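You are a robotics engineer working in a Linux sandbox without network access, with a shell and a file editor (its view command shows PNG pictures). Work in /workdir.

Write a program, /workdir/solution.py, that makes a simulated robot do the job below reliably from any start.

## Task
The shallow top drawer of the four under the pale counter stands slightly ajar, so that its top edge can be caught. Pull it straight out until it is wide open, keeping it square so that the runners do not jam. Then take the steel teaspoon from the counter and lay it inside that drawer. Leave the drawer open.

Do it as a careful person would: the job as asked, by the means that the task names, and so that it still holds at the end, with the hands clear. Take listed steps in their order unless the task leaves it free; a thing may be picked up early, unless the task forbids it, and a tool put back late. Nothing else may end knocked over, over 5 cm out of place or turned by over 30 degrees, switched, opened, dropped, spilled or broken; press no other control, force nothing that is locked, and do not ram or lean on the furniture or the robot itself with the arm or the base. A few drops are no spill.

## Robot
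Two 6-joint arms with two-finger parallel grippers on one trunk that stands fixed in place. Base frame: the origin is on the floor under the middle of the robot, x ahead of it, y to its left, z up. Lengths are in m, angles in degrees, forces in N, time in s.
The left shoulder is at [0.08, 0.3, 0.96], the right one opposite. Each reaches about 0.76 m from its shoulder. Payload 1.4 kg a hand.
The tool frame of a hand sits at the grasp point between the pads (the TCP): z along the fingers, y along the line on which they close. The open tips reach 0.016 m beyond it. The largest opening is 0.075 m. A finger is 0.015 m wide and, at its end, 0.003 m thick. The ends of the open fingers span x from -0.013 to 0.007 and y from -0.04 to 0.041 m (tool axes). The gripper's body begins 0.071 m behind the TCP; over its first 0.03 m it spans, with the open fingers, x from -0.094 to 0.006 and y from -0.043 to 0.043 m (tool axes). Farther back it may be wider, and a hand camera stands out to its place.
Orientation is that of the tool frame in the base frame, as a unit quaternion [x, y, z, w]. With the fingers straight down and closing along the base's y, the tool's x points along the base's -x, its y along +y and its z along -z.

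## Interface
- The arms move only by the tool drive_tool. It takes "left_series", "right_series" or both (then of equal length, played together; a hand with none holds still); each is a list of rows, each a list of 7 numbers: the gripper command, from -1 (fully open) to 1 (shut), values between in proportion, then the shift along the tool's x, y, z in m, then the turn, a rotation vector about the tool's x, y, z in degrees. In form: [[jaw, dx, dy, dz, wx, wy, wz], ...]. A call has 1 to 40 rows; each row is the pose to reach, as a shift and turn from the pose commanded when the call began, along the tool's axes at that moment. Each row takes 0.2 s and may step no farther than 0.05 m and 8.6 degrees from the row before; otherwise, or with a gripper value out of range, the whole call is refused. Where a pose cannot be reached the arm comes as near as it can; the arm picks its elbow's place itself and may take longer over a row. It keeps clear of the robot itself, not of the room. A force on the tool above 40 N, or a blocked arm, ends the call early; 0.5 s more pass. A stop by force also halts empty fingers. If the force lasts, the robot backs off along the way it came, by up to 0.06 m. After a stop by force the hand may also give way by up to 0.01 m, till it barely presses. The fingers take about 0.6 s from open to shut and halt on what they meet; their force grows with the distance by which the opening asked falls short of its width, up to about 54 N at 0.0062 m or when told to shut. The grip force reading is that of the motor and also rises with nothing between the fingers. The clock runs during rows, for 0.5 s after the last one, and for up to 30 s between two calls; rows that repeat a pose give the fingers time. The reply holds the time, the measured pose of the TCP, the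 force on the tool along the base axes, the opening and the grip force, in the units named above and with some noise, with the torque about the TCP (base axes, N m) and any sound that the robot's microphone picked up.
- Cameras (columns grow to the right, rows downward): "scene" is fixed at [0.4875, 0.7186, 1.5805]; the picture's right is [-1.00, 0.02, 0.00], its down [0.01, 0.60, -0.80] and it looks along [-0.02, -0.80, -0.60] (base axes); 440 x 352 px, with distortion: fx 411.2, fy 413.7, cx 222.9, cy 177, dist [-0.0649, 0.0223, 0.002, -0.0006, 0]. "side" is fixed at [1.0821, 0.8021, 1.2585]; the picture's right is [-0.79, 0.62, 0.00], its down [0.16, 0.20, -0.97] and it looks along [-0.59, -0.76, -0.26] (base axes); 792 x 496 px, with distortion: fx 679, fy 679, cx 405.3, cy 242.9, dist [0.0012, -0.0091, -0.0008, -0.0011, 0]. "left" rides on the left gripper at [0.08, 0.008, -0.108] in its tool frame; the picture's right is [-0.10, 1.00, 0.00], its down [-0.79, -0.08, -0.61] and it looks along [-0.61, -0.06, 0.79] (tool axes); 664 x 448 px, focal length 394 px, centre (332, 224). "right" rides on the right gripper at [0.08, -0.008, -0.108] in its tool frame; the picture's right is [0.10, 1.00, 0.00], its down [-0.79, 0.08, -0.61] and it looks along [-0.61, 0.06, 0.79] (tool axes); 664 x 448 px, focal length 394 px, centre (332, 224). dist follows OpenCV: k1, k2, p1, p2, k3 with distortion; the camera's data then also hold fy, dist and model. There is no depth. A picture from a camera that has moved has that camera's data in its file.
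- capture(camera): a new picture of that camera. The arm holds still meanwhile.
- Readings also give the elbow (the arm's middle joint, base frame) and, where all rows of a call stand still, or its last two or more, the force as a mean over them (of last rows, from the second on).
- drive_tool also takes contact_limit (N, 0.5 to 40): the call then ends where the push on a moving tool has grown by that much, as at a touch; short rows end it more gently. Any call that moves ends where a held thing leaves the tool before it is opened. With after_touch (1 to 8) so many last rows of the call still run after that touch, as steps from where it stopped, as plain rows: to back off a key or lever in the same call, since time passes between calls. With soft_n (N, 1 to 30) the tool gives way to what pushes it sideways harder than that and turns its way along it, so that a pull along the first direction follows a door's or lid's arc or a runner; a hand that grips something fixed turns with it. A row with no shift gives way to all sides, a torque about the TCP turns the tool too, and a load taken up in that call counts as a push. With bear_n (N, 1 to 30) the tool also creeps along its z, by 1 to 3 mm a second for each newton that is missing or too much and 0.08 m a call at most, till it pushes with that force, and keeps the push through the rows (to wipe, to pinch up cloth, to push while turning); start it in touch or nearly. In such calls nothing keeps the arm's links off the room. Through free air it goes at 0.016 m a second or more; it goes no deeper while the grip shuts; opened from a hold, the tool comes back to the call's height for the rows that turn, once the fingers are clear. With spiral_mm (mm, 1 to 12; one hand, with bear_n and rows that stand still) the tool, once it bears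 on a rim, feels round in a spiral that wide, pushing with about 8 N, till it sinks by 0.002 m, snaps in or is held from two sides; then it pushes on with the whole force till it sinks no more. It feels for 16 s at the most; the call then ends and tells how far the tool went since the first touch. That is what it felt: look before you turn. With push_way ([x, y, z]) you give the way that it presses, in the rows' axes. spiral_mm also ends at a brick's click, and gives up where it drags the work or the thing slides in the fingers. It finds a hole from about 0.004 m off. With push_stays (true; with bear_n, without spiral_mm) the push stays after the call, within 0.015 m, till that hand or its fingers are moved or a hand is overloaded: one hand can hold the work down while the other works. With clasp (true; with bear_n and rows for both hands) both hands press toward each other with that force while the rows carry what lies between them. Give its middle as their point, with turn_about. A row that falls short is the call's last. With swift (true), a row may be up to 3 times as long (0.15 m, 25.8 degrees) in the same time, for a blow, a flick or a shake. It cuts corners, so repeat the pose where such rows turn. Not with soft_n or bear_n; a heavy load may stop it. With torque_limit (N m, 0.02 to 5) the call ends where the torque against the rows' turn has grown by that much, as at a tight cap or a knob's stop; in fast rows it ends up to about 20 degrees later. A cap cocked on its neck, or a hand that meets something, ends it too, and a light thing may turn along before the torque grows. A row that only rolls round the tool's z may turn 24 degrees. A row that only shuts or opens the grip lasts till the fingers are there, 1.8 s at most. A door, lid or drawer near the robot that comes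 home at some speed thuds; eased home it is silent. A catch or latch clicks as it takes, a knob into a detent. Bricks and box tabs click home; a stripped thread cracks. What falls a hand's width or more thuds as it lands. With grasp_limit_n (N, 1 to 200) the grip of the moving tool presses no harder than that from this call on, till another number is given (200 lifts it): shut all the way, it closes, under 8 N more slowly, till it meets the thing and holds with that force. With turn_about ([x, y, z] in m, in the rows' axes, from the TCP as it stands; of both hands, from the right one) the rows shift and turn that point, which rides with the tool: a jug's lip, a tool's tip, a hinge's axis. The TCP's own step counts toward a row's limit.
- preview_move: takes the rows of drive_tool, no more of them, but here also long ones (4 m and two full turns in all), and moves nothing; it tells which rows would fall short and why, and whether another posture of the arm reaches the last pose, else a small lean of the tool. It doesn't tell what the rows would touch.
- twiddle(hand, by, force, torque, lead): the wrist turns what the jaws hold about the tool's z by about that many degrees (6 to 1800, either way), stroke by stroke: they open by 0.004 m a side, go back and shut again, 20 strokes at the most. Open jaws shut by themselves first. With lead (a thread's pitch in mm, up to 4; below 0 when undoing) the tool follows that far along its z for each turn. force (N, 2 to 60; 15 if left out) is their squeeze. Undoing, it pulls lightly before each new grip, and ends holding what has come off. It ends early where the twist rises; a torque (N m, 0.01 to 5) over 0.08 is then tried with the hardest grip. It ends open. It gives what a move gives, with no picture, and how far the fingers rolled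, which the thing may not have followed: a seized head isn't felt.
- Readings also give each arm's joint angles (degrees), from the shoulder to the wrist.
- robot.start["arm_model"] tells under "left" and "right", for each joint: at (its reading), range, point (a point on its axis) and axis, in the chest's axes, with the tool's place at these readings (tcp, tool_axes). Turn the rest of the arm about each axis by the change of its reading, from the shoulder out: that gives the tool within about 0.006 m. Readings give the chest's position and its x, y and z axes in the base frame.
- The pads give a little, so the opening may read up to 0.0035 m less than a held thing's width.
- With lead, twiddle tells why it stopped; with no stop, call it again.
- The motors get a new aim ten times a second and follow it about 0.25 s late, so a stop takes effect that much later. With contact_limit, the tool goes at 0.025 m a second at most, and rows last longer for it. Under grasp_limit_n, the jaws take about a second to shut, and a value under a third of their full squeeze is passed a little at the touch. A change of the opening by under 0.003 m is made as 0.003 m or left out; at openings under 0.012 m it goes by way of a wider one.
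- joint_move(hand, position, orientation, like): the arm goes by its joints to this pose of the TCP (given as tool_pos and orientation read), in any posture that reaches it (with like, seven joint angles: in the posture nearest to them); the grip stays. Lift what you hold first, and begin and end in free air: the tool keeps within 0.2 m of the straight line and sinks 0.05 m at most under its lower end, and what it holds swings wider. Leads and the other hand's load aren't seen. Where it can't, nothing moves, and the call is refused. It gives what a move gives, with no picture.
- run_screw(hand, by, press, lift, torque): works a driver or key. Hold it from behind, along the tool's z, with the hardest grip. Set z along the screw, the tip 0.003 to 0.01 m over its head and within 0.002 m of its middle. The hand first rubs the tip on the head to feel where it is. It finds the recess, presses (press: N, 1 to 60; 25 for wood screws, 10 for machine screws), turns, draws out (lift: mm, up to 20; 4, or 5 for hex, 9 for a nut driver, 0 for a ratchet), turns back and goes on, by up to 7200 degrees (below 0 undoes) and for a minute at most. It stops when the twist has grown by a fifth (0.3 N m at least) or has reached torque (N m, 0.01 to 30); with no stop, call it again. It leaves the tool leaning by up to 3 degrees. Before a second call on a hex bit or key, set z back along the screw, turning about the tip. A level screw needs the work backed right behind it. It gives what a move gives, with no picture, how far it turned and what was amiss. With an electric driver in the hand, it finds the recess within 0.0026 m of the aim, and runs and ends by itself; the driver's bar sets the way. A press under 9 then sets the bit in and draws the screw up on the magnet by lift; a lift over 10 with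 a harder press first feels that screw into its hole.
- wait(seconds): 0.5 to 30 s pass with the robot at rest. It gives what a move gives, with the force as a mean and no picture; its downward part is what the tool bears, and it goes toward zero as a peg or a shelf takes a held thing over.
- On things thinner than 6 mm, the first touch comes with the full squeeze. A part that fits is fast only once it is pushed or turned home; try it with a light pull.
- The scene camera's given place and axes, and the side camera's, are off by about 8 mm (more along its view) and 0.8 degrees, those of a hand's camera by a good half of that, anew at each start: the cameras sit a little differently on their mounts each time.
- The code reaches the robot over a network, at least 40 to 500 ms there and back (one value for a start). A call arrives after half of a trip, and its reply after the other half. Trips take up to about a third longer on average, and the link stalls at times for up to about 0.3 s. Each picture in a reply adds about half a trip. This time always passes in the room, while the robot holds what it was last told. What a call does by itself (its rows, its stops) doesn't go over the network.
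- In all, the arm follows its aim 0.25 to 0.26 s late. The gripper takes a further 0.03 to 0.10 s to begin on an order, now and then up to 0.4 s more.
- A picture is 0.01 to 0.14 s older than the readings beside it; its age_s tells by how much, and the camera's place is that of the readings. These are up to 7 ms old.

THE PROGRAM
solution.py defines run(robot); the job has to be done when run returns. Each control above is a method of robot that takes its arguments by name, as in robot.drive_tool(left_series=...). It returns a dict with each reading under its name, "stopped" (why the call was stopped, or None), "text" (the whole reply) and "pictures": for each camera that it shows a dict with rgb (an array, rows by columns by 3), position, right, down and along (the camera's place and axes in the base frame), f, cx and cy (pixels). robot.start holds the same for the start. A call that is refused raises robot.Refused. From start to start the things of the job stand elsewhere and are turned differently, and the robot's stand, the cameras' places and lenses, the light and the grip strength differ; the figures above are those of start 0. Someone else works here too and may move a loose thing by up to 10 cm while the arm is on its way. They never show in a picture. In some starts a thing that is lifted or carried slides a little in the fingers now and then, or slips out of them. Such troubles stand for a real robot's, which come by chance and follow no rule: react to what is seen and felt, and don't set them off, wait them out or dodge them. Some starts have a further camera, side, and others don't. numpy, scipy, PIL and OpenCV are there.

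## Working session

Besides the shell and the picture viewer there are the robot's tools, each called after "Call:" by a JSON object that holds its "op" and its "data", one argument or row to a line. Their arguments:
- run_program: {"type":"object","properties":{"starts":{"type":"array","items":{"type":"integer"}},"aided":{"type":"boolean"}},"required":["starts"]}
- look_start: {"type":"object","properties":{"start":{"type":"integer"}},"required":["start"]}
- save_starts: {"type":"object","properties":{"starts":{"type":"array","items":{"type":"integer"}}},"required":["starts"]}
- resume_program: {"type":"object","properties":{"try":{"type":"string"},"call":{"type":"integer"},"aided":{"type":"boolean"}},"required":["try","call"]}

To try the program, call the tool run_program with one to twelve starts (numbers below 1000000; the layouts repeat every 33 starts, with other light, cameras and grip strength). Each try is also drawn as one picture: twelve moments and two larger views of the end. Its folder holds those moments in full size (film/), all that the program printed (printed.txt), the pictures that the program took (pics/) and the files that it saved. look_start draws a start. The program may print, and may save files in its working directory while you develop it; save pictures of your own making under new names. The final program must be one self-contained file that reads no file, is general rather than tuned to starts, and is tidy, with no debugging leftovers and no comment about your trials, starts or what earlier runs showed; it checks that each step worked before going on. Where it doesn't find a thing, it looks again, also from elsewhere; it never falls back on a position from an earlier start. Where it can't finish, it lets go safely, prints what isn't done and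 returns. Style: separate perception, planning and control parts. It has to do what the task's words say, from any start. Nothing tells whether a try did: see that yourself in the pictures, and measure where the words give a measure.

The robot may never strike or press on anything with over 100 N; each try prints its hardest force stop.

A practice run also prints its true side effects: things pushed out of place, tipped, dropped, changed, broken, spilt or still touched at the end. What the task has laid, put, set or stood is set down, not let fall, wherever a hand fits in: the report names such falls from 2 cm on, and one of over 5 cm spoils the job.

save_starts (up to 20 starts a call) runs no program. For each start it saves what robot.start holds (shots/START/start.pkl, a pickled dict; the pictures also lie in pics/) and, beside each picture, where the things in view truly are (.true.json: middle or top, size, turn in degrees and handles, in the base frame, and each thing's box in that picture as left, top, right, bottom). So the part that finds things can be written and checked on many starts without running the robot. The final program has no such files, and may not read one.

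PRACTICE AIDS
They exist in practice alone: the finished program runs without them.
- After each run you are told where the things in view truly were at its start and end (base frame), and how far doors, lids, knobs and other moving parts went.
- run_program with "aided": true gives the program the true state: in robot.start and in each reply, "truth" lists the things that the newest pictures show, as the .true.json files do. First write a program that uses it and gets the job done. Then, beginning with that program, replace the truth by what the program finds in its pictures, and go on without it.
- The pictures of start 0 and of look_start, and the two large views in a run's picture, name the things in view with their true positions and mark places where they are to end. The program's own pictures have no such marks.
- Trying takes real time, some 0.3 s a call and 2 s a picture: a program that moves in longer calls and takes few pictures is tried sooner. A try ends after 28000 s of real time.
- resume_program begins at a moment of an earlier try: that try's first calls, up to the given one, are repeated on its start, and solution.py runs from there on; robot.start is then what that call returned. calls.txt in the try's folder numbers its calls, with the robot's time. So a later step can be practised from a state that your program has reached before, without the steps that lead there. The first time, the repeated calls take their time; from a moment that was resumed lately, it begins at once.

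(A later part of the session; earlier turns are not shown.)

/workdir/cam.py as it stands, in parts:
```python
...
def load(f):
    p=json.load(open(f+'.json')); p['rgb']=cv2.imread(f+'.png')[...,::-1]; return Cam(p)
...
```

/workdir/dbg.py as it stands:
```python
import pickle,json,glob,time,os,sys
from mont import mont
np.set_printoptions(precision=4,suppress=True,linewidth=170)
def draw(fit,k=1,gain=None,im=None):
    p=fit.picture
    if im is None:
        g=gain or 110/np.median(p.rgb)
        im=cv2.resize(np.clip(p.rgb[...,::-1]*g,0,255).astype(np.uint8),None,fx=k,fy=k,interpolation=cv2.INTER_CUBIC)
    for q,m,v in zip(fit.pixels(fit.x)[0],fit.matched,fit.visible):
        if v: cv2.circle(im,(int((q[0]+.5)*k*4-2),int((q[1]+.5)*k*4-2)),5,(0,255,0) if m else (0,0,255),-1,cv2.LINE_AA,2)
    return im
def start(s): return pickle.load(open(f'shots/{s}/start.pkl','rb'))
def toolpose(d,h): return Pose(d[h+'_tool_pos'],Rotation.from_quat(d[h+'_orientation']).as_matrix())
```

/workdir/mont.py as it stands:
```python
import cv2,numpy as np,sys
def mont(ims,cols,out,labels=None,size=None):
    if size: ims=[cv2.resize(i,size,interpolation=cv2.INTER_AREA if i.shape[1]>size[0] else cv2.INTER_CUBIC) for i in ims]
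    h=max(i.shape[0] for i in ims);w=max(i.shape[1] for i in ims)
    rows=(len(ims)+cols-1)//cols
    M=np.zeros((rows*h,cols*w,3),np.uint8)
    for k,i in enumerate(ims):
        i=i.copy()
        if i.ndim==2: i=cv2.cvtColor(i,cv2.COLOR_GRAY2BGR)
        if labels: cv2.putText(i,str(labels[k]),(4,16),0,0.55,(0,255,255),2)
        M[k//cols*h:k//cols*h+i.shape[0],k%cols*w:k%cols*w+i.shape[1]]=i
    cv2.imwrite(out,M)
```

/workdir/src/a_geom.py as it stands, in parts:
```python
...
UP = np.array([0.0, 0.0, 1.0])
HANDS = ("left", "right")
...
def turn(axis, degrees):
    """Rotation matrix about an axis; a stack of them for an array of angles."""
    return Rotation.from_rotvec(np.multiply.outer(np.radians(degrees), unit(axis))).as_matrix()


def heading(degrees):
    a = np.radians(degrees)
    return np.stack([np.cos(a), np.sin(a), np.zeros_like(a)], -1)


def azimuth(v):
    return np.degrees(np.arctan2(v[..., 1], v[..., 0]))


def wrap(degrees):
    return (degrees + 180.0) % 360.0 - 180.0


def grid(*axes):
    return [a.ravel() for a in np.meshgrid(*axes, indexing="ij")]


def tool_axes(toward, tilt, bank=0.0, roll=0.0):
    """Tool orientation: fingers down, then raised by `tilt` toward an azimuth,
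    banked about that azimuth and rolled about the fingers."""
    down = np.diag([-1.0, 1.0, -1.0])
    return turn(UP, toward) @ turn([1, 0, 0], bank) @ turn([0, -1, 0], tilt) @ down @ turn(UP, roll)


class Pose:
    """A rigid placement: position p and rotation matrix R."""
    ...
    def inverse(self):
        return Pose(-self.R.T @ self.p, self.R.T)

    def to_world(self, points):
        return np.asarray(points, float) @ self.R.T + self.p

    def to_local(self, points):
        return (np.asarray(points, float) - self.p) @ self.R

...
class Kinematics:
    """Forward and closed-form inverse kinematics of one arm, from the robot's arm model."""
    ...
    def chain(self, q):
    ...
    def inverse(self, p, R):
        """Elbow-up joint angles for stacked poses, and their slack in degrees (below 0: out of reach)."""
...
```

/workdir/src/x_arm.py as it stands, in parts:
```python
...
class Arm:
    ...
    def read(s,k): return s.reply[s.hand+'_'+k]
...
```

View /workdir/v/a5.png

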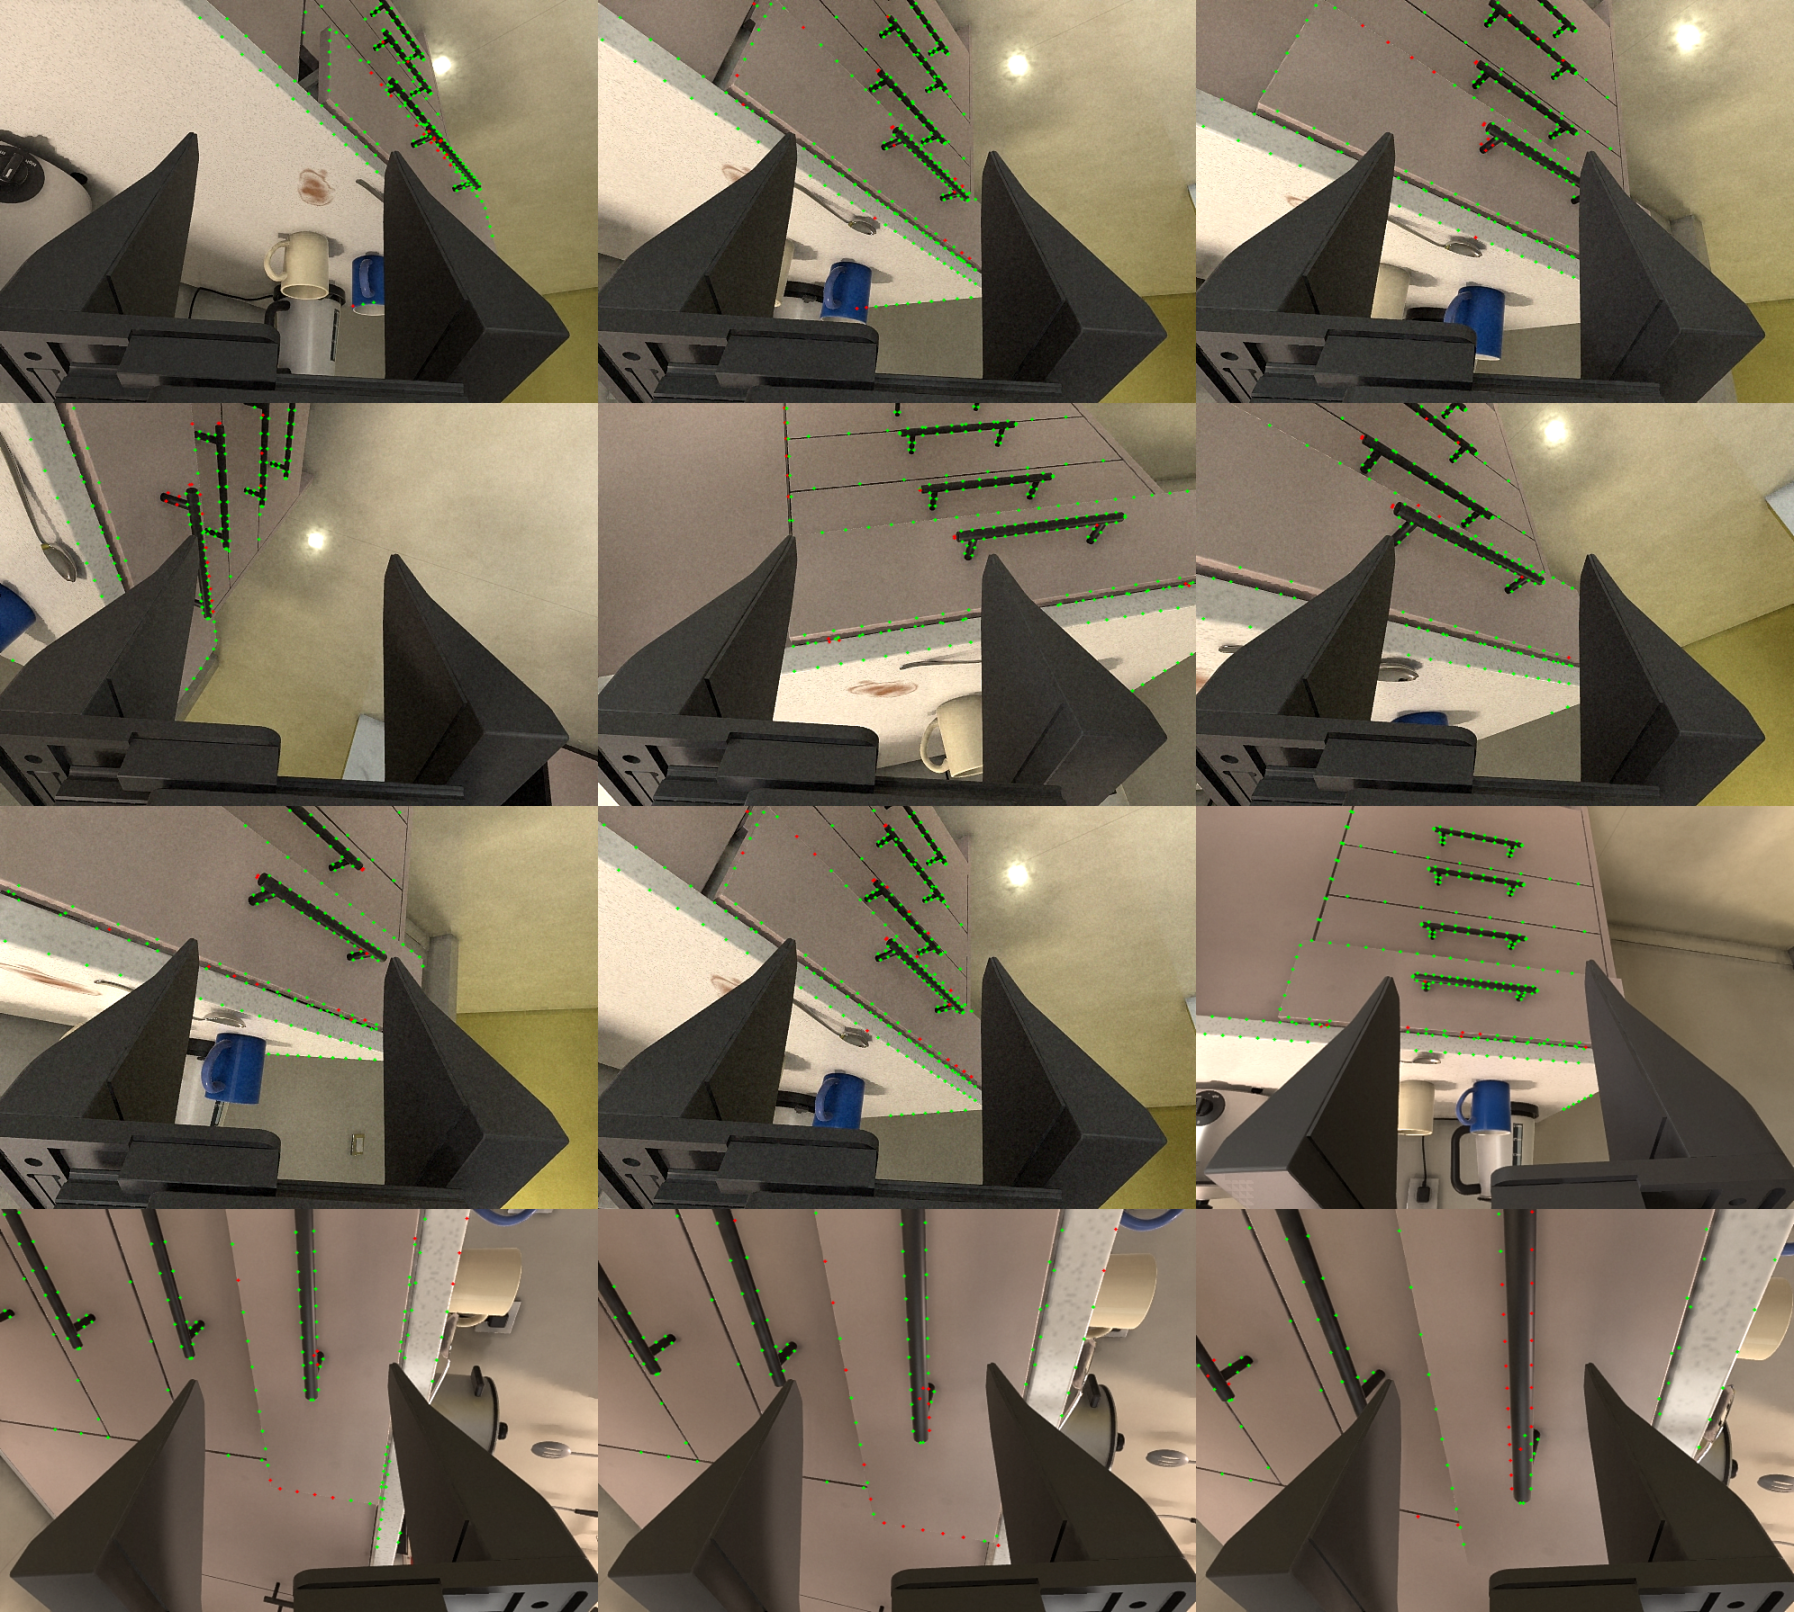

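```bash
cd /workdir; cat > t8.py <<'EOF'
for f in ('src/a_geom.py','dbg.py'): exec(open(f).read())
def design(K,q,T,mode):
    _,P,A=K.chain(q)
    J=np.r_[np.cross(A,T.p-P).T,A.T]
    cols=[J];sd=[np.radians([2,2,3,3,3,2])]
    if 'g' in mode:
        # gravity torque
        pts=[(P[1]+P[2])/2,(P[2]+P[3])/2,P[3],(P[5]+T.p)/2]; m=[1,1,.4,.8]; first=[1,2,3,5]
        tau=np.array([sum(np.cross(c-P[j],[0,0,-9.81*mm])@A[j] for c,mm,f in zip(pts,m,first) if f>=j) for j in range(6)])
        cols.append((J*tau)[:,1:5]); sd.append(np.radians([.15,.2,.5,.5]))
    if 'm' in mode:
        B=np.zeros((6,6));B[:3,:3]=T.R;B[3:,3:]=T.R
        cols.append(B);sd.append([.0015]*3+[.005]*3)
    if 'b' in mode:
        B=np.eye(6); B[:3,3:]=np.cross(np.eye(3),T.p-P[0]).T
        cols.append(B);sd.append([.003]*3+[.005]*3)
    return np.hstack(cols),np.concatenate(sd)
for mode in sys.argv[1:]:
  print('MODE',mode)
  for s in (5,12,31):
    D=pickle.load(open(f'err{s}.pkl','rb'));d=start(s)
    for h in HANDS:
        K=Kinematics(d['arm_model'][h],Pose(d['chest position']))
        R=[r for r in D if r[0]==h and r[7]>.57]
        H=[];I=0;b=0
        for r in R:
            A,sd=design(K,r[2][K.LIVE],Pose(r[3],r[4]),mode)
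            W=np.linalg.inv(r[6]+np.diag([.001]*3+[.003]*3)**2)
            I=I+A.T@W@A;b=b+A.T@W@r[5];H.append(A)
        z=np.linalg.solve(I+np.diag(sd**-2.),b)
        res=np.array([r[5]-A@z for r,A in zip(R,H)])
        print(s,h,len(R),'off',np.degrees(z[:6]).round(1),(z[6:]/sd[6:]).round(1),'rms',(np.sqrt((res[:,:3]**2).mean(0))*1e3).round(1),np.degrees(np.sqrt((res[:,3:]**2).mean(0))).round(2))
EOF
python t8.py x g m gm gmb
```

```text
MODE x
5 left 12 off [-0.6  0.6 -1.5  3.6 -0.8  1. ] [] rms [2.5 2.4 1.8] [0.36 0.5  0.26]
5 right 11 off [-0.9  3.3 -4.8  6.8  0.7  1.8] [] rms [3.6 3.8 3.7] [0.24 0.17 0.12]
12 left 7 off [ 1.2 -1.2  1.3 -1.3  2.6 -5.8] [] rms [3.2 2.4 5.4] [0.38 0.58 0.24]
12 right 15 off [-0.6  1.3 -2.4  3.4 -0.3 -0.1] [] rms [2.3 1.6 2.4] [0.29 0.29 0.14]
31 left 12 off [-0.5 -1.6  2.3 -1.4 -0.8 -0.5] [] rms [3.4 1.8 3.8] [0.46 0.43 0.26]
31 right 15 off [-0.4 -0.2 -0.5  1.1 -0.5  2.2] [] rms [3.7 1.6 2.4] [0.38 0.49 0.14]
MODE g
5 left 12 off [-0.6  0.1 -1.2  2.6 -0.6  0.9] [ 0.2 -0.   2.1 -1.2] rms [2.  2.3 1.4] [0.32 0.27 0.29]
5 right 11 off [-0.9  3.7 -6.6  6.7  0.6  1.8] [-0.4  2.1  0.6 -2.9] rms [2.9 3.6 3.2] [0.26 0.23 0.09]
12 left 7 off [ 1.3 -3.7  2.4 -0.7  2.9 -5.8] [ 1.8 -1.4 -0.7  0.2] rms [1.5 2.6 1.6] [0.3  0.29 0.3 ]
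12 right 15 off [-0.5  0.8 -3.2  3.6 -0.2 -0.1] [ 0.5  0.8 -0.4 -0.8] rms [2.7 1.5 3.1] [0.23 0.15 0.14]
31 left 12 off [-0.5 -3.4  3.4 -1.8 -0.7 -0.5] [ 1.1 -1.   1.  -1. ] rms [2.9 1.8 2. ] [0.35 0.34 0.27]
31 right 15 off [-0.4 -0.5 -2.2  1.3 -0.4  2.3] [ 0.1  2.2 -1.4  0.8] rms [3.5 1.7 2.1] [0.37 0.54 0.14]
MODE m
5 left 12 off [-0.5  1.  -1.5  3.1 -0.5  1.1] [ 1.6  1.7 -1.3  1.2 -1.3 -0.3] rms [1.7 2.1 1.2] [0.3  0.56 0.24]
5 right 11 off [-1.   2.5 -3.4  6.3  0.5  1.7] [-2.5  1.4  0.2  0.6 -0.8 -0. ] rms [3.  2.8 3. ] [0.19 0.11 0.14]
12 left 7 off [ 1.5 -1.1  0.4 -0.5  3.6 -5.6] [-1.5 -1.3 -3.3  0.4 -2.7  0.6] rms [2.  2.5 1.6] [0.21 0.3  0.19]
12 right 15 off [-0.7  1.8 -2.9  3.6 -0.6 -0.2] [ 0.5 -0.3 -1.3  0.6 -1.5  0. ] rms [2.3 1.7 2.7] [0.19 0.22 0.17]
31 left 12 off [-0.4 -0.7  1.3 -1.6 -0.6 -0.4] [-1.5  0.3 -3.6  1.2 -0.2  0. ] rms [2.7 1.6 1.8] [0.36 0.4  0.25]
31 right 15 off [-0.3  0.3 -0.7  0.8 -0.6  2.3] [ 0.6 -1.7 -2.2  0.7 -0.6  0.4] rms [3.  1.3 2. ] [0.37 0.47 0.15]
MODE gm
5 left 12 off [-0.5  0.3 -1.1  2.6 -0.6  1. ] [ 0.2 -0.1  1.4 -0.8  1.8  1.7 -0.5  0.7 -0.6 -0.3] rms [1.5 2.  0.9] [0.3  0.31 0.22]
5 right 11 off [-1.   2.9 -5.5  6.3  0.5  1.7] [-0.3  2.2  0.3 -2.6 -2.2  1.6  0.2  0.4 -0.7 -0.1] rms [2.6 2.6 2.7] [0.21 0.14 0.11]
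12 left 7 off [ 1.2 -2.9  1.4 -0.7  2.9 -5.8] [ 1.2 -0.5  0.4  0.  -1.2 -0.2 -1.6 -0.8 -0.7  0.5] rms [1.6 2.5 0.7] [0.25 0.24 0.21]
12 right 15 off [-0.6  1.4 -3.2  3.6 -0.5 -0.2] [ 0.3  0.6 -0.3 -0.9  0.2 -0.2 -1.   0.4 -1.   0. ] rms [2.5 1.6 3.1] [0.17 0.15 0.16]
31 left 12 off [-0.5 -2.1  2.1 -1.5 -0.8 -0.5] [ 0.8 -0.6  0.2 -1.4 -1.1  0.6 -2.8  0.7  0.7 -0. ] rms [2.2 1.4 1.4] [0.32 0.31 0.27]
31 right 15 off [-0.2  0.2 -1.6  1.1 -0.5  2.3] [-0.   1.2 -1.1  0.3  0.5 -1.6 -1.9  0.5 -0.4  0.4] rms [2.9 1.3 1.9] [0.37 0.48 0.14]
MODE gmb
5 left 12 off [-0.2  0.3 -0.5  2.4 -0.7  1.2] [ 0.3 -0.2  1.3 -0.4  1.   1.2 -0.6  0.4  0.2 -0.2  1.4  1.   0.4  0.  -1.   0. ] rms [1.7 2.1 0.6] [0.28 0.26 0.23]
5 right 11 off [-0.4  0.7 -1.   4.7  0.7  2.2] [ 0.2  1.2  0.2 -0.9 -0.2  0.1 -0.3  0.2 -0.8  0.2  3.6  0.5  1.8 -0.3 -0.3 -0. ] rms [1.2 1.1 1.4] [0.13 0.09 0.12]
12 left 7 off [ 1.2 -2.1  0.9 -0.9  2.7 -5.5] [ 1.  -0.4  0.3 -0.  -0.3 -0.5 -0.8 -0.9 -0.5  0.5 -0.7  0.1  1.1  1.2 -0.3 -0.1] rms [1.7 2.2 0.5] [0.21 0.24 0.17]
12 right 15 off [-0.3  1.1 -2.1  2.9 -0.6  0.3] [ 0.2  0.5  0.3  0.1  0.9 -0.4 -0.7  0.2 -0.3  0.1  1.2 -0.7  0.7 -1.2 -1.4 -0. ] rms [2.  1.2 3. ] [0.15 0.14 0.15]
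31 left 12 off [-0.5 -0.3  0.8 -1.4 -1.  -0.2] [ 0.5 -0.5  0.7 -0.9  0.1  0.9 -1.3  0.2  0.7 -0.1 -1.8  0.2  0.8  1.3 -2.2  0. ] rms [1.4 1.3 1.4] [0.28 0.18 0.16]
31 right 15 off [-0.1  0.3 -0.5  0.3 -0.7  2.6] [-0.   0.6 -0.2  0.7  1.1 -1.  -0.9  0.2  0.   0.3  0.1 -1.   1.3 -0.9 -1.2 -0. ] rms [2.7 1.2 2.5] [0.35 0.48 0.14]
```

```bash
cd /workdir; cat > t9.py <<'EOF'
for f in ('src/a_geom.py','dbg.py'): exec(open(f).read())
U=heading(135.)
for s in range(33):
    T={}
    for f in glob.glob(f'shots/{s}/pics/*.true.json'):
        for t in json.load(open(f))['things']: T[t['name']]=t
    h0=np.array(T['top tea counter drawer']['handles'][0]);C=Pose((h0-U*.05)*[1,1,0],turn(UP,135))
    sp=np.array(T['teaspoon']['centre']);b=np.array([.06,-.3,0])
    o=' '.join(f"{n[:8]}{C.to_local(t['centre'])[:2].round(2)}" for n,t in T.items() if 'drawer' not in n and 'door' not in n and n not in('teaspoon','dial'))
    print(s,'base',C.to_local(b)[:2].round(2),'sp',C.to_local(sp)[:2].round(3),'r',np.hypot(*(sp-b)[:2]).round(2),'off',round(wrap(T['teaspoon']['yaw']-azimuth(sp-b))),o)
d=start(0);K=Kinematics(d['arm_model']['right'],Pose(d['chest position']))
print(K.wrist_in_tool,K.range)
for t in range(0,80,5):
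    r=np.arange(.2,.9,.002);R=tool_axes(0,t)
    out=[]
    for z in(.912,.77):
        p=np.c_[r+.06,r*0-.3,r*0+z]-R[:,2]*.016
        ok=r[K.inverse(p,np.tile(R,(len(r),1,1)))[1]>0]
        out.append((ok.min().round(3),ok.max().round(3)) if len(ok) else None)
    print(t,[tuple(map(float,o)) if o else o for o in out],'cam h',((R@[.08,0,-.108-.016])[2]).round(3))
EOF
python t9.py
```

```text
0 base [0.32 0.66] sp [-0.061  0.234] r 0.57 off -89 kitchen [-0.11  0.66] electric[-0.28  0.5 ] mug[-0.21  0.18]
1 base [0.27 0.66] sp [-0.041  0.16 ] r 0.58 off -168 kitchen [-0.11  0.66] electric[-0.28  0.5 ]
2 base [0.27 0.66] sp [-0.023  0.272] r 0.48 off 52 kitchen [-0.11  0.66] electric[-0.28  0.5 ] mug[-0.16  0.21]
3 base [0.27 0.66] sp [-0.029  0.293] r 0.47 off -143 kitchen [-0.11  0.66] electric[-0.28  0.5 ] mug[-0.16  0.21]
4 base [0.27 0.66] sp [-0.068  0.264] r 0.52 off -34 kitchen [-0.11  0.66] mug[-0.16  0.15] electric[-0.28  0.5 ]
5 base [0.27 0.66] sp [-0.02   0.114] r 0.61 off 33 kitchen [-0.11  0.66] electric[-0.28  0.5 ]
6 base [0.32 0.61] sp [-0.048  0.074] r 0.65 off 124 kitchen [-0.11  0.66] electric[-0.28  0.5 ] mug[-0.21  0.11]
7 base [0.32 0.66] sp [-0.041  0.166] r 0.61 off 12 kitchen [-0.11  0.66] electric[-0.28  0.5 ] mug[-0.21  0.09]
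8 base [0.22 0.71] sp [-0.099  0.421] r 0.43 off -20 kitchen [-0.11  0.66] electric[-0.28  0.5 ] mug[-0.21  0.27]
9 base [0.27 0.71] sp [-0.062  0.146] r 0.65 off -175 kitchen [-0.11  0.66] electric[-0.28  0.5 ]
10 base [0.32 0.66] sp [-0.086  0.296] r 0.54 off -167 kitchen [-0.11  0.66] mug[-0.16  0.12] electric[-0.28  0.5 ]
11 base [0.32 0.66] sp [-0.063  0.355] r 0.49 off 3 kitchen [-0.11  0.66] mug[-0.16  0.13] electric[-0.28  0.5 ]
12 base [0.22 0.61] sp [-0.094  0.245] r 0.48 off 36 kitchen [-0.11  0.66] electric[-0.28  0.5 ] mug[-0.27  0.21]
13 base [0.27 0.61] sp [-0.052  0.272] r 0.46 off -140 kitchen [-0.11  0.66] mug[-0.16  0.09] electric[-0.28  0.5 ]
14 base [0.22 0.66] sp [-0.099  0.175] r 0.58 off 122 kitchen [-0.11  0.66] electric[-0.28  0.5 ]
15 base [0.32 0.61] sp [-0.101  0.366] r 0.48 off 52 mug[-0.16  0.11] kitchen [-0.11  0.66] electric[-0.28  0.5 ]
16 base [0.27 0.61] sp [-0.057  0.148] r 0.56 off -79 kitchen [-0.11  0.66] electric[-0.28  0.5 ]
17 base [0.27 0.66] sp [-0.061  0.177] r 0.58 off 31 kitchen [-0.11  0.66] electric[-0.28  0.5 ]
18 base [0.22 0.66] sp [-0.033  0.117] r 0.6 off 7 kitchen [-0.11  0.66] electric[-0.28  0.5 ] mug[-0.21  0.14]
19 base [0.22 0.71] sp [-0.065  0.217] r 0.57 off -160 kitchen [-0.11  0.66] electric[-0.28  0.5 ]
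20 base [0.27 0.66] sp [-0.062  0.483] r 0.37 off 48 kitchen [-0.11  0.66] mug[-0.16  0.24] electric[-0.28  0.5 ]
21 base [0.27 0.71] sp [-0.067  0.139] r 0.66 off -121 kitchen [-0.11  0.66] electric[-0.28  0.5 ]
22 base [0.32 0.61] sp [-0.016  0.279] r 0.47 off -130 mug[-0.16  0.22] kitchen [-0.11  0.66] electric[-0.28  0.5 ]
23 base [0.22 0.61] sp [-0.053  0.193] r 0.49 off -52 kitchen [-0.11  0.66] electric[-0.28  0.5 ] mug[-0.21  0.13]
24 base [0.27 0.76] sp [-0.062  0.45 ] r 0.45 off -132 kitchen [-0.11  0.66] electric[-0.28  0.5 ] mug[-0.21  0.3 ]
25 base [0.32 0.66] sp [-0.067  0.251] r 0.56 off -50 kitchen [-0.11  0.66] electric[-0.28  0.5 ] mug[-0.21  0.11]
26 base [0.27 0.66] sp [-0.03   0.168] r 0.57 off 5 kitchen [-0.11  0.66] electric[-0.28  0.5 ]
27 base [0.27 0.66] sp [-0.158  0.298] r 0.56 off -154 kitchen [-0.11  0.66] electric[-0.28  0.5 ]
28 base [0.27 0.66] sp [-0.087  0.454] r 0.41 off -151 kitchen [-0.11  0.66] mug[-0.16  0.18] electric[-0.28  0.5 ]
29 base [0.27 0.66] sp [-0.112  0.446] r 0.43 off -44 kitchen [-0.11  0.66] mug[-0.16  0.15] electric[-0.28  0.5 ]
30 base [0.32 0.71] sp [-0.05   0.477] r 0.43 off -170 kitchen [-0.11  0.66] mug[-0.16  0.2 ] electric[-0.28  0.5 ]
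31 base [0.32 0.71] sp [-0.038  0.227] r 0.6 off -155 kitchen [-0.11  0.66] electric[-0.28  0.5 ] mug[-0.21  0.16]
32 base [0.32 0.66] sp [-0.019  0.281] r 0.5 off 46 kitchen [-0.11  0.66] mug[-0.1   0.06] electric[-0.28  0.5 ]
[-0.0441  0.     -0.1663] [[-148.  173.]
 [ -88.  118.]
 [   2.  175.]
 [ -88.   88.]
 [   2.  178.]
 [-118.  118.]]
0 [(0.2, 0.424), (0.2, 0.484)] cam h 0.124
5 [(0.2, 0.456), (0.2, 0.508)] cam h 0.117
10 [(0.2, 0.488), (0.2, 0.53)] cam h 0.108
15 [(0.2, 0.512), (0.2, 0.552)] cam h 0.099
20 [(0.2, 0.536), (0.2, 0.576)] cam h 0.089
25 [(0.2, 0.56), (0.2, 0.598)] cam h 0.079
30 [(0.2, 0.584), (0.2, 0.62)] cam h 0.067
35 [(0.2, 0.608), (0.224, 0.642)] cam h 0.056
40 [(0.2, 0.632), (0.248, 0.664)] cam h 0.044
45 [(0.2, 0.656), (0.272, 0.682)] cam h 0.031
50 [(0.2, 0.678), (0.292, 0.702)] cam h 0.018
55 [(0.2, 0.7), (0.308, 0.718)] cam h 0.006
60 [(0.2, 0.72), (0.32, 0.732)] cam h -0.007
65 [(0.256, 0.738), (0.372, 0.746)] cam h -0.02
70 [(0.31, 0.752), (0.428, 0.756)] cam h -0.033
75 [(0.34, 0.766), (0.48, 0.762)] cam h -0.045
```

```bash
cd /workdir; cat > t10.py <<'EOF'
for f in ('src/a_geom.py','dbg.py'): exec(open(f).read())
U=heading(135.)
seen=set()
for s in range(33):
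    T={}
    for f in glob.glob(f'shots/{s}/pics/*.true.json'):
        for t in json.load(open(f))['things']: T[t['name']]=t
    h0=np.array(T['top tea counter drawer']['handles'][0]);C=Pose((h0-U*.05)*[1,1,0],turn(UP,135))
    key=tuple(h0.round(2))
    if key in seen: continue
    seen.add(key)
    d=start(s)
    K=Kinematics(d['arm_model']['left'],Pose(d['chest position']))
    for roll in (90,-90):
        psi,a0,a1,e=grid(np.arange(-40,41,10),np.arange(0,50,5),np.arange(20,70,5),[.7,1,1.5])
        sl=[];
        for k,back in [(0,.1)]+[(k,0) for k in np.linspace(0,1,10)]+[(1,.05)]:
            R=turn([0,-1,0],a0+(a1-a0)*k**e)@turn(UP,psi)@tool_axes(180,90,0,roll)
            p=np.array([.05+.415*k,0,.805])+R[:,:,2]*(.004-back)
            sl.append(K.inverse(C.to_world(p),C.R@R)[1])
        sl=np.array(sl);m=sl.min(0)
        i=np.argmax(np.minimum(m,10)-.05*np.abs(psi)-.05*abs(a1-a0)-.5*(e!=1))
        print(s,C.to_local(K.base)[:2].round(2),roll,psi[i],a0[i],a1[i],e[i],sl[:,i].round())
EOF
python t10.py
```

```text
0 [0.74 0.23] 90 30 25 50 1.0 [21.  3. 18. 17. 16. 14. 13. 11.  8.  5.  1.  3.]
0 [0.74 0.23] -90 10 20 20 1.0 [34. 11. 33. 34. 35. 31. 25. 20. 16. 13. 14. 17.]
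1 [0.69 0.23] 90 40 45 60 1.0 [21.  9. 15. 14. 13. 12. 10.  8.  5.  2. -2.  0.]
1 [0.69 0.23] -90 0 20 20 1.0 [38. 35. 36. 37. 38. 33. 30. 28. 29. 24. 19. 15.]
6 [0.74 0.18] 90 30 25 60 1.0 [23. 10. 20. 20. 19. 18. 17. 15. 14. 12.  9. 10.]
6 [0.74 0.18] -90 0 20 20 1.0 [34. 14. 33. 34. 35. 31. 26. 21. 17. 16. 19. 16.]
8 [0.64 0.28] 90 40 45 45 1.0 [ 16.  12.  11.   9.   8.   6.   4.   2.  -1.  -5. -11. -11.]
8 [0.64 0.28] -90 0 20 20 1.0 [42. 38. 40. 42. 40. 36. 31. 27. 22. 17. 14. 14.]
9 [0.69 0.28] 90 40 45 45 1.0 [17. -0. 12. 11. 10.  8.  7.  5.  2. -1. -5. -4.]
9 [0.69 0.28] -90 0 20 20 1.0 [40. 10. 38. 40. 42. 41. 36. 32. 27. 22. 18. 14.]
12 [0.64 0.18] 90 30 45 65 1.0 [23. 18. 18. 17. 16. 15. 13. 11.  8.  3. -5. -6.]
12 [0.64 0.18] -90 0 20 20 1.0 [35. 34. 35. 30. 25. 20. 16. 16. 19. 17. 15. 15.]
13 [0.69 0.18] 90 30 45 65 1.0 [23. 19. 18. 17. 17. 16. 14. 13. 11.  8.  5.  3.]
13 [0.69 0.18] -90 0 20 20 1.0 [35. 33. 34. 35. 31. 25. 20. 17. 16. 19. 17. 15.]
14 [0.64 0.23] 90 40 45 65 1.0 [ 21.  15.  14.  13.  12.  10.   8.   5.   1.  -3. -10.  -7.]
14 [0.64 0.23] -90 0 20 20 1.0 [39. 36. 38. 38. 33. 29. 28. 29. 24. 18. 15. 15.]
24 [0.69 0.33] 90 40 35 35 1.0 [15.  0. 11. 10.  9.  8.  7.  5.  3. -0. -4. -7.]
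24 [0.69 0.33] -90 20 20 20 1.0 [36. 19. 36. 37. 37. 31. 27. 23. 22. 22. 25. 25.]
30 [0.74 0.28] 90 20 25 25 1.0 [17.  1. 16. 15. 14. 13. 12. 11.  9.  5. -1. -3.]
30 [0.74 0.28] -90 30 15 30 1.0 [30. 12. 31. 33. 33. 28. 24. 20. 17. 16. 16. 12.]
```

```bash
cd /workdir; cat > t10.py <<'EOF'
for f in ('src/a_geom.py','dbg.py'): exec(open(f).read())
U=heading(135.)
seen=set()
for s in range(33):
    T={}
    for f in glob.glob(f'shots/{s}/pics/*.true.json'):
        for t in json.load(open(f))['things']: T[t['name']]=t
    h0=np.array(T['top tea counter drawer']['handles'][0]);C=Pose((h0-U*.05)*[1,1,0],turn(UP,135))
    key=tuple(h0.round(2))
    if key in seen: continue
    seen.add(key)
    d=start(s)
    K=Kinematics(d['arm_model']['left'],Pose(d['chest position']))
    for roll in (-90,):
        psi,a0=grid(np.arange(-40,41,5),np.arange(0,50,2.5))
        sl=[];Q=[]
        for k,back in [(0,.1)]+[(k,0) for k in np.linspace(0,1,10)]+[(1,.05)]:
            R=turn([0,-1,0],a0)@turn(UP,psi)@tool_axes(180,90,0,roll)
            p=np.array([.05+.415*k,0,.805])+R[:,:,2]*(.004-back)
            q,s_=K.inverse(C.to_world(p),C.R@R);sl.append(s_);Q.append(q)
        sl=np.array(sl);m=sl.min(0);Q=np.array(Q)
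        i=np.argmax(np.minimum(m,20)-.1*np.abs(psi))
        print(s,C.to_local(K.base)[:2].round(2),roll,psi[i],a0[i],sl[:,i].round())
        if s in(12,30,8): print(Q[[0,1,4,7,9,10,11],i].round().T)
EOF
python t10.py
```

```text
0 [0.74 0.23] -90 15 25.0 [34. 12. 35. 36. 37. 36. 30. 25. 21. 18. 17. 13.]
1 [0.69 0.23] -90 0 27.5 [41. 27. 40. 42. 44. 46. 44. 40. 35. 30. 26. 22.]
6 [0.74 0.18] -90 0 20.0 [34. 14. 33. 34. 35. 31. 26. 21. 17. 16. 19. 16.]
8 [0.64 0.28] -90 0 27.5 [47. 41. 45. 47. 44. 40. 36. 32. 28. 24. 22. 22.]
[[  3.   9.  -2. -18. -32. -39. -47.]
 [ 51.  72.  53.  42.  38.  38.  36.]
 [ 91.  61. 101. 122. 126. 124. 119.]
 [-17. -10. -27. -26.  -8.   7.  29.]
 [ 53.  58.  50.  38.  30.  28.  28.]
 [ 67.  71.  64.  48.  27.  12.  -5.]]
9 [0.69 0.28] -90 10 22.5 [38. 28. 37. 39. 40. 37. 33. 30. 30. 32. 26. 21.]
12 [0.64 0.18] -90 0 35.0 [43. 40. 42. 44. 46. 43. 35. 28. 23. 20. 21. 25.]
[[ 14.  19.  10.  -6. -24. -34. -45.]
 [ 39.  60.  42.  30.  24.  22.  16.]
 [104.  80. 118. 143. 151. 150. 146.]
 [-14. -12. -30. -35. -22.  -7.  18.]
 [ 65.  69.  62.  50.  40.  36.  35.]
 [ 71.  74.  68.  54.  34.  18.   1.]]
13 [0.69 0.18] -90 0 35.0 [41. 36. 40. 41. 43. 46. 44. 36. 29. 23. 21. 22.]
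14 [0.64 0.23] -90 0 27.5 [44. 40. 42. 44. 47. 44. 40. 35. 30. 25. 22. 22.]
24 [0.69 0.33] -90 25 25.0 [37. 22. 38. 39. 40. 36. 31. 27. 25. 24. 26. 25.]
30 [0.74 0.28] -90 30 25.0 [33.  5. 35. 35. 36. 33. 26. 20. 15. 10.  7.  5.]
[[ 23.  21.  14.   3.  -9. -17. -22.]
 [ 57.  87.  58.  47.  43.  42.  35.]
 [ 87.  33.  97. 129. 144. 150. 160.]
 [-33.  -8. -44. -64. -74. -77. -79.]
 [100.  98.  92.  81.  70.  63.  58.]
 [ 81.  80.  78.  73.  69.  65.  63.]]
```

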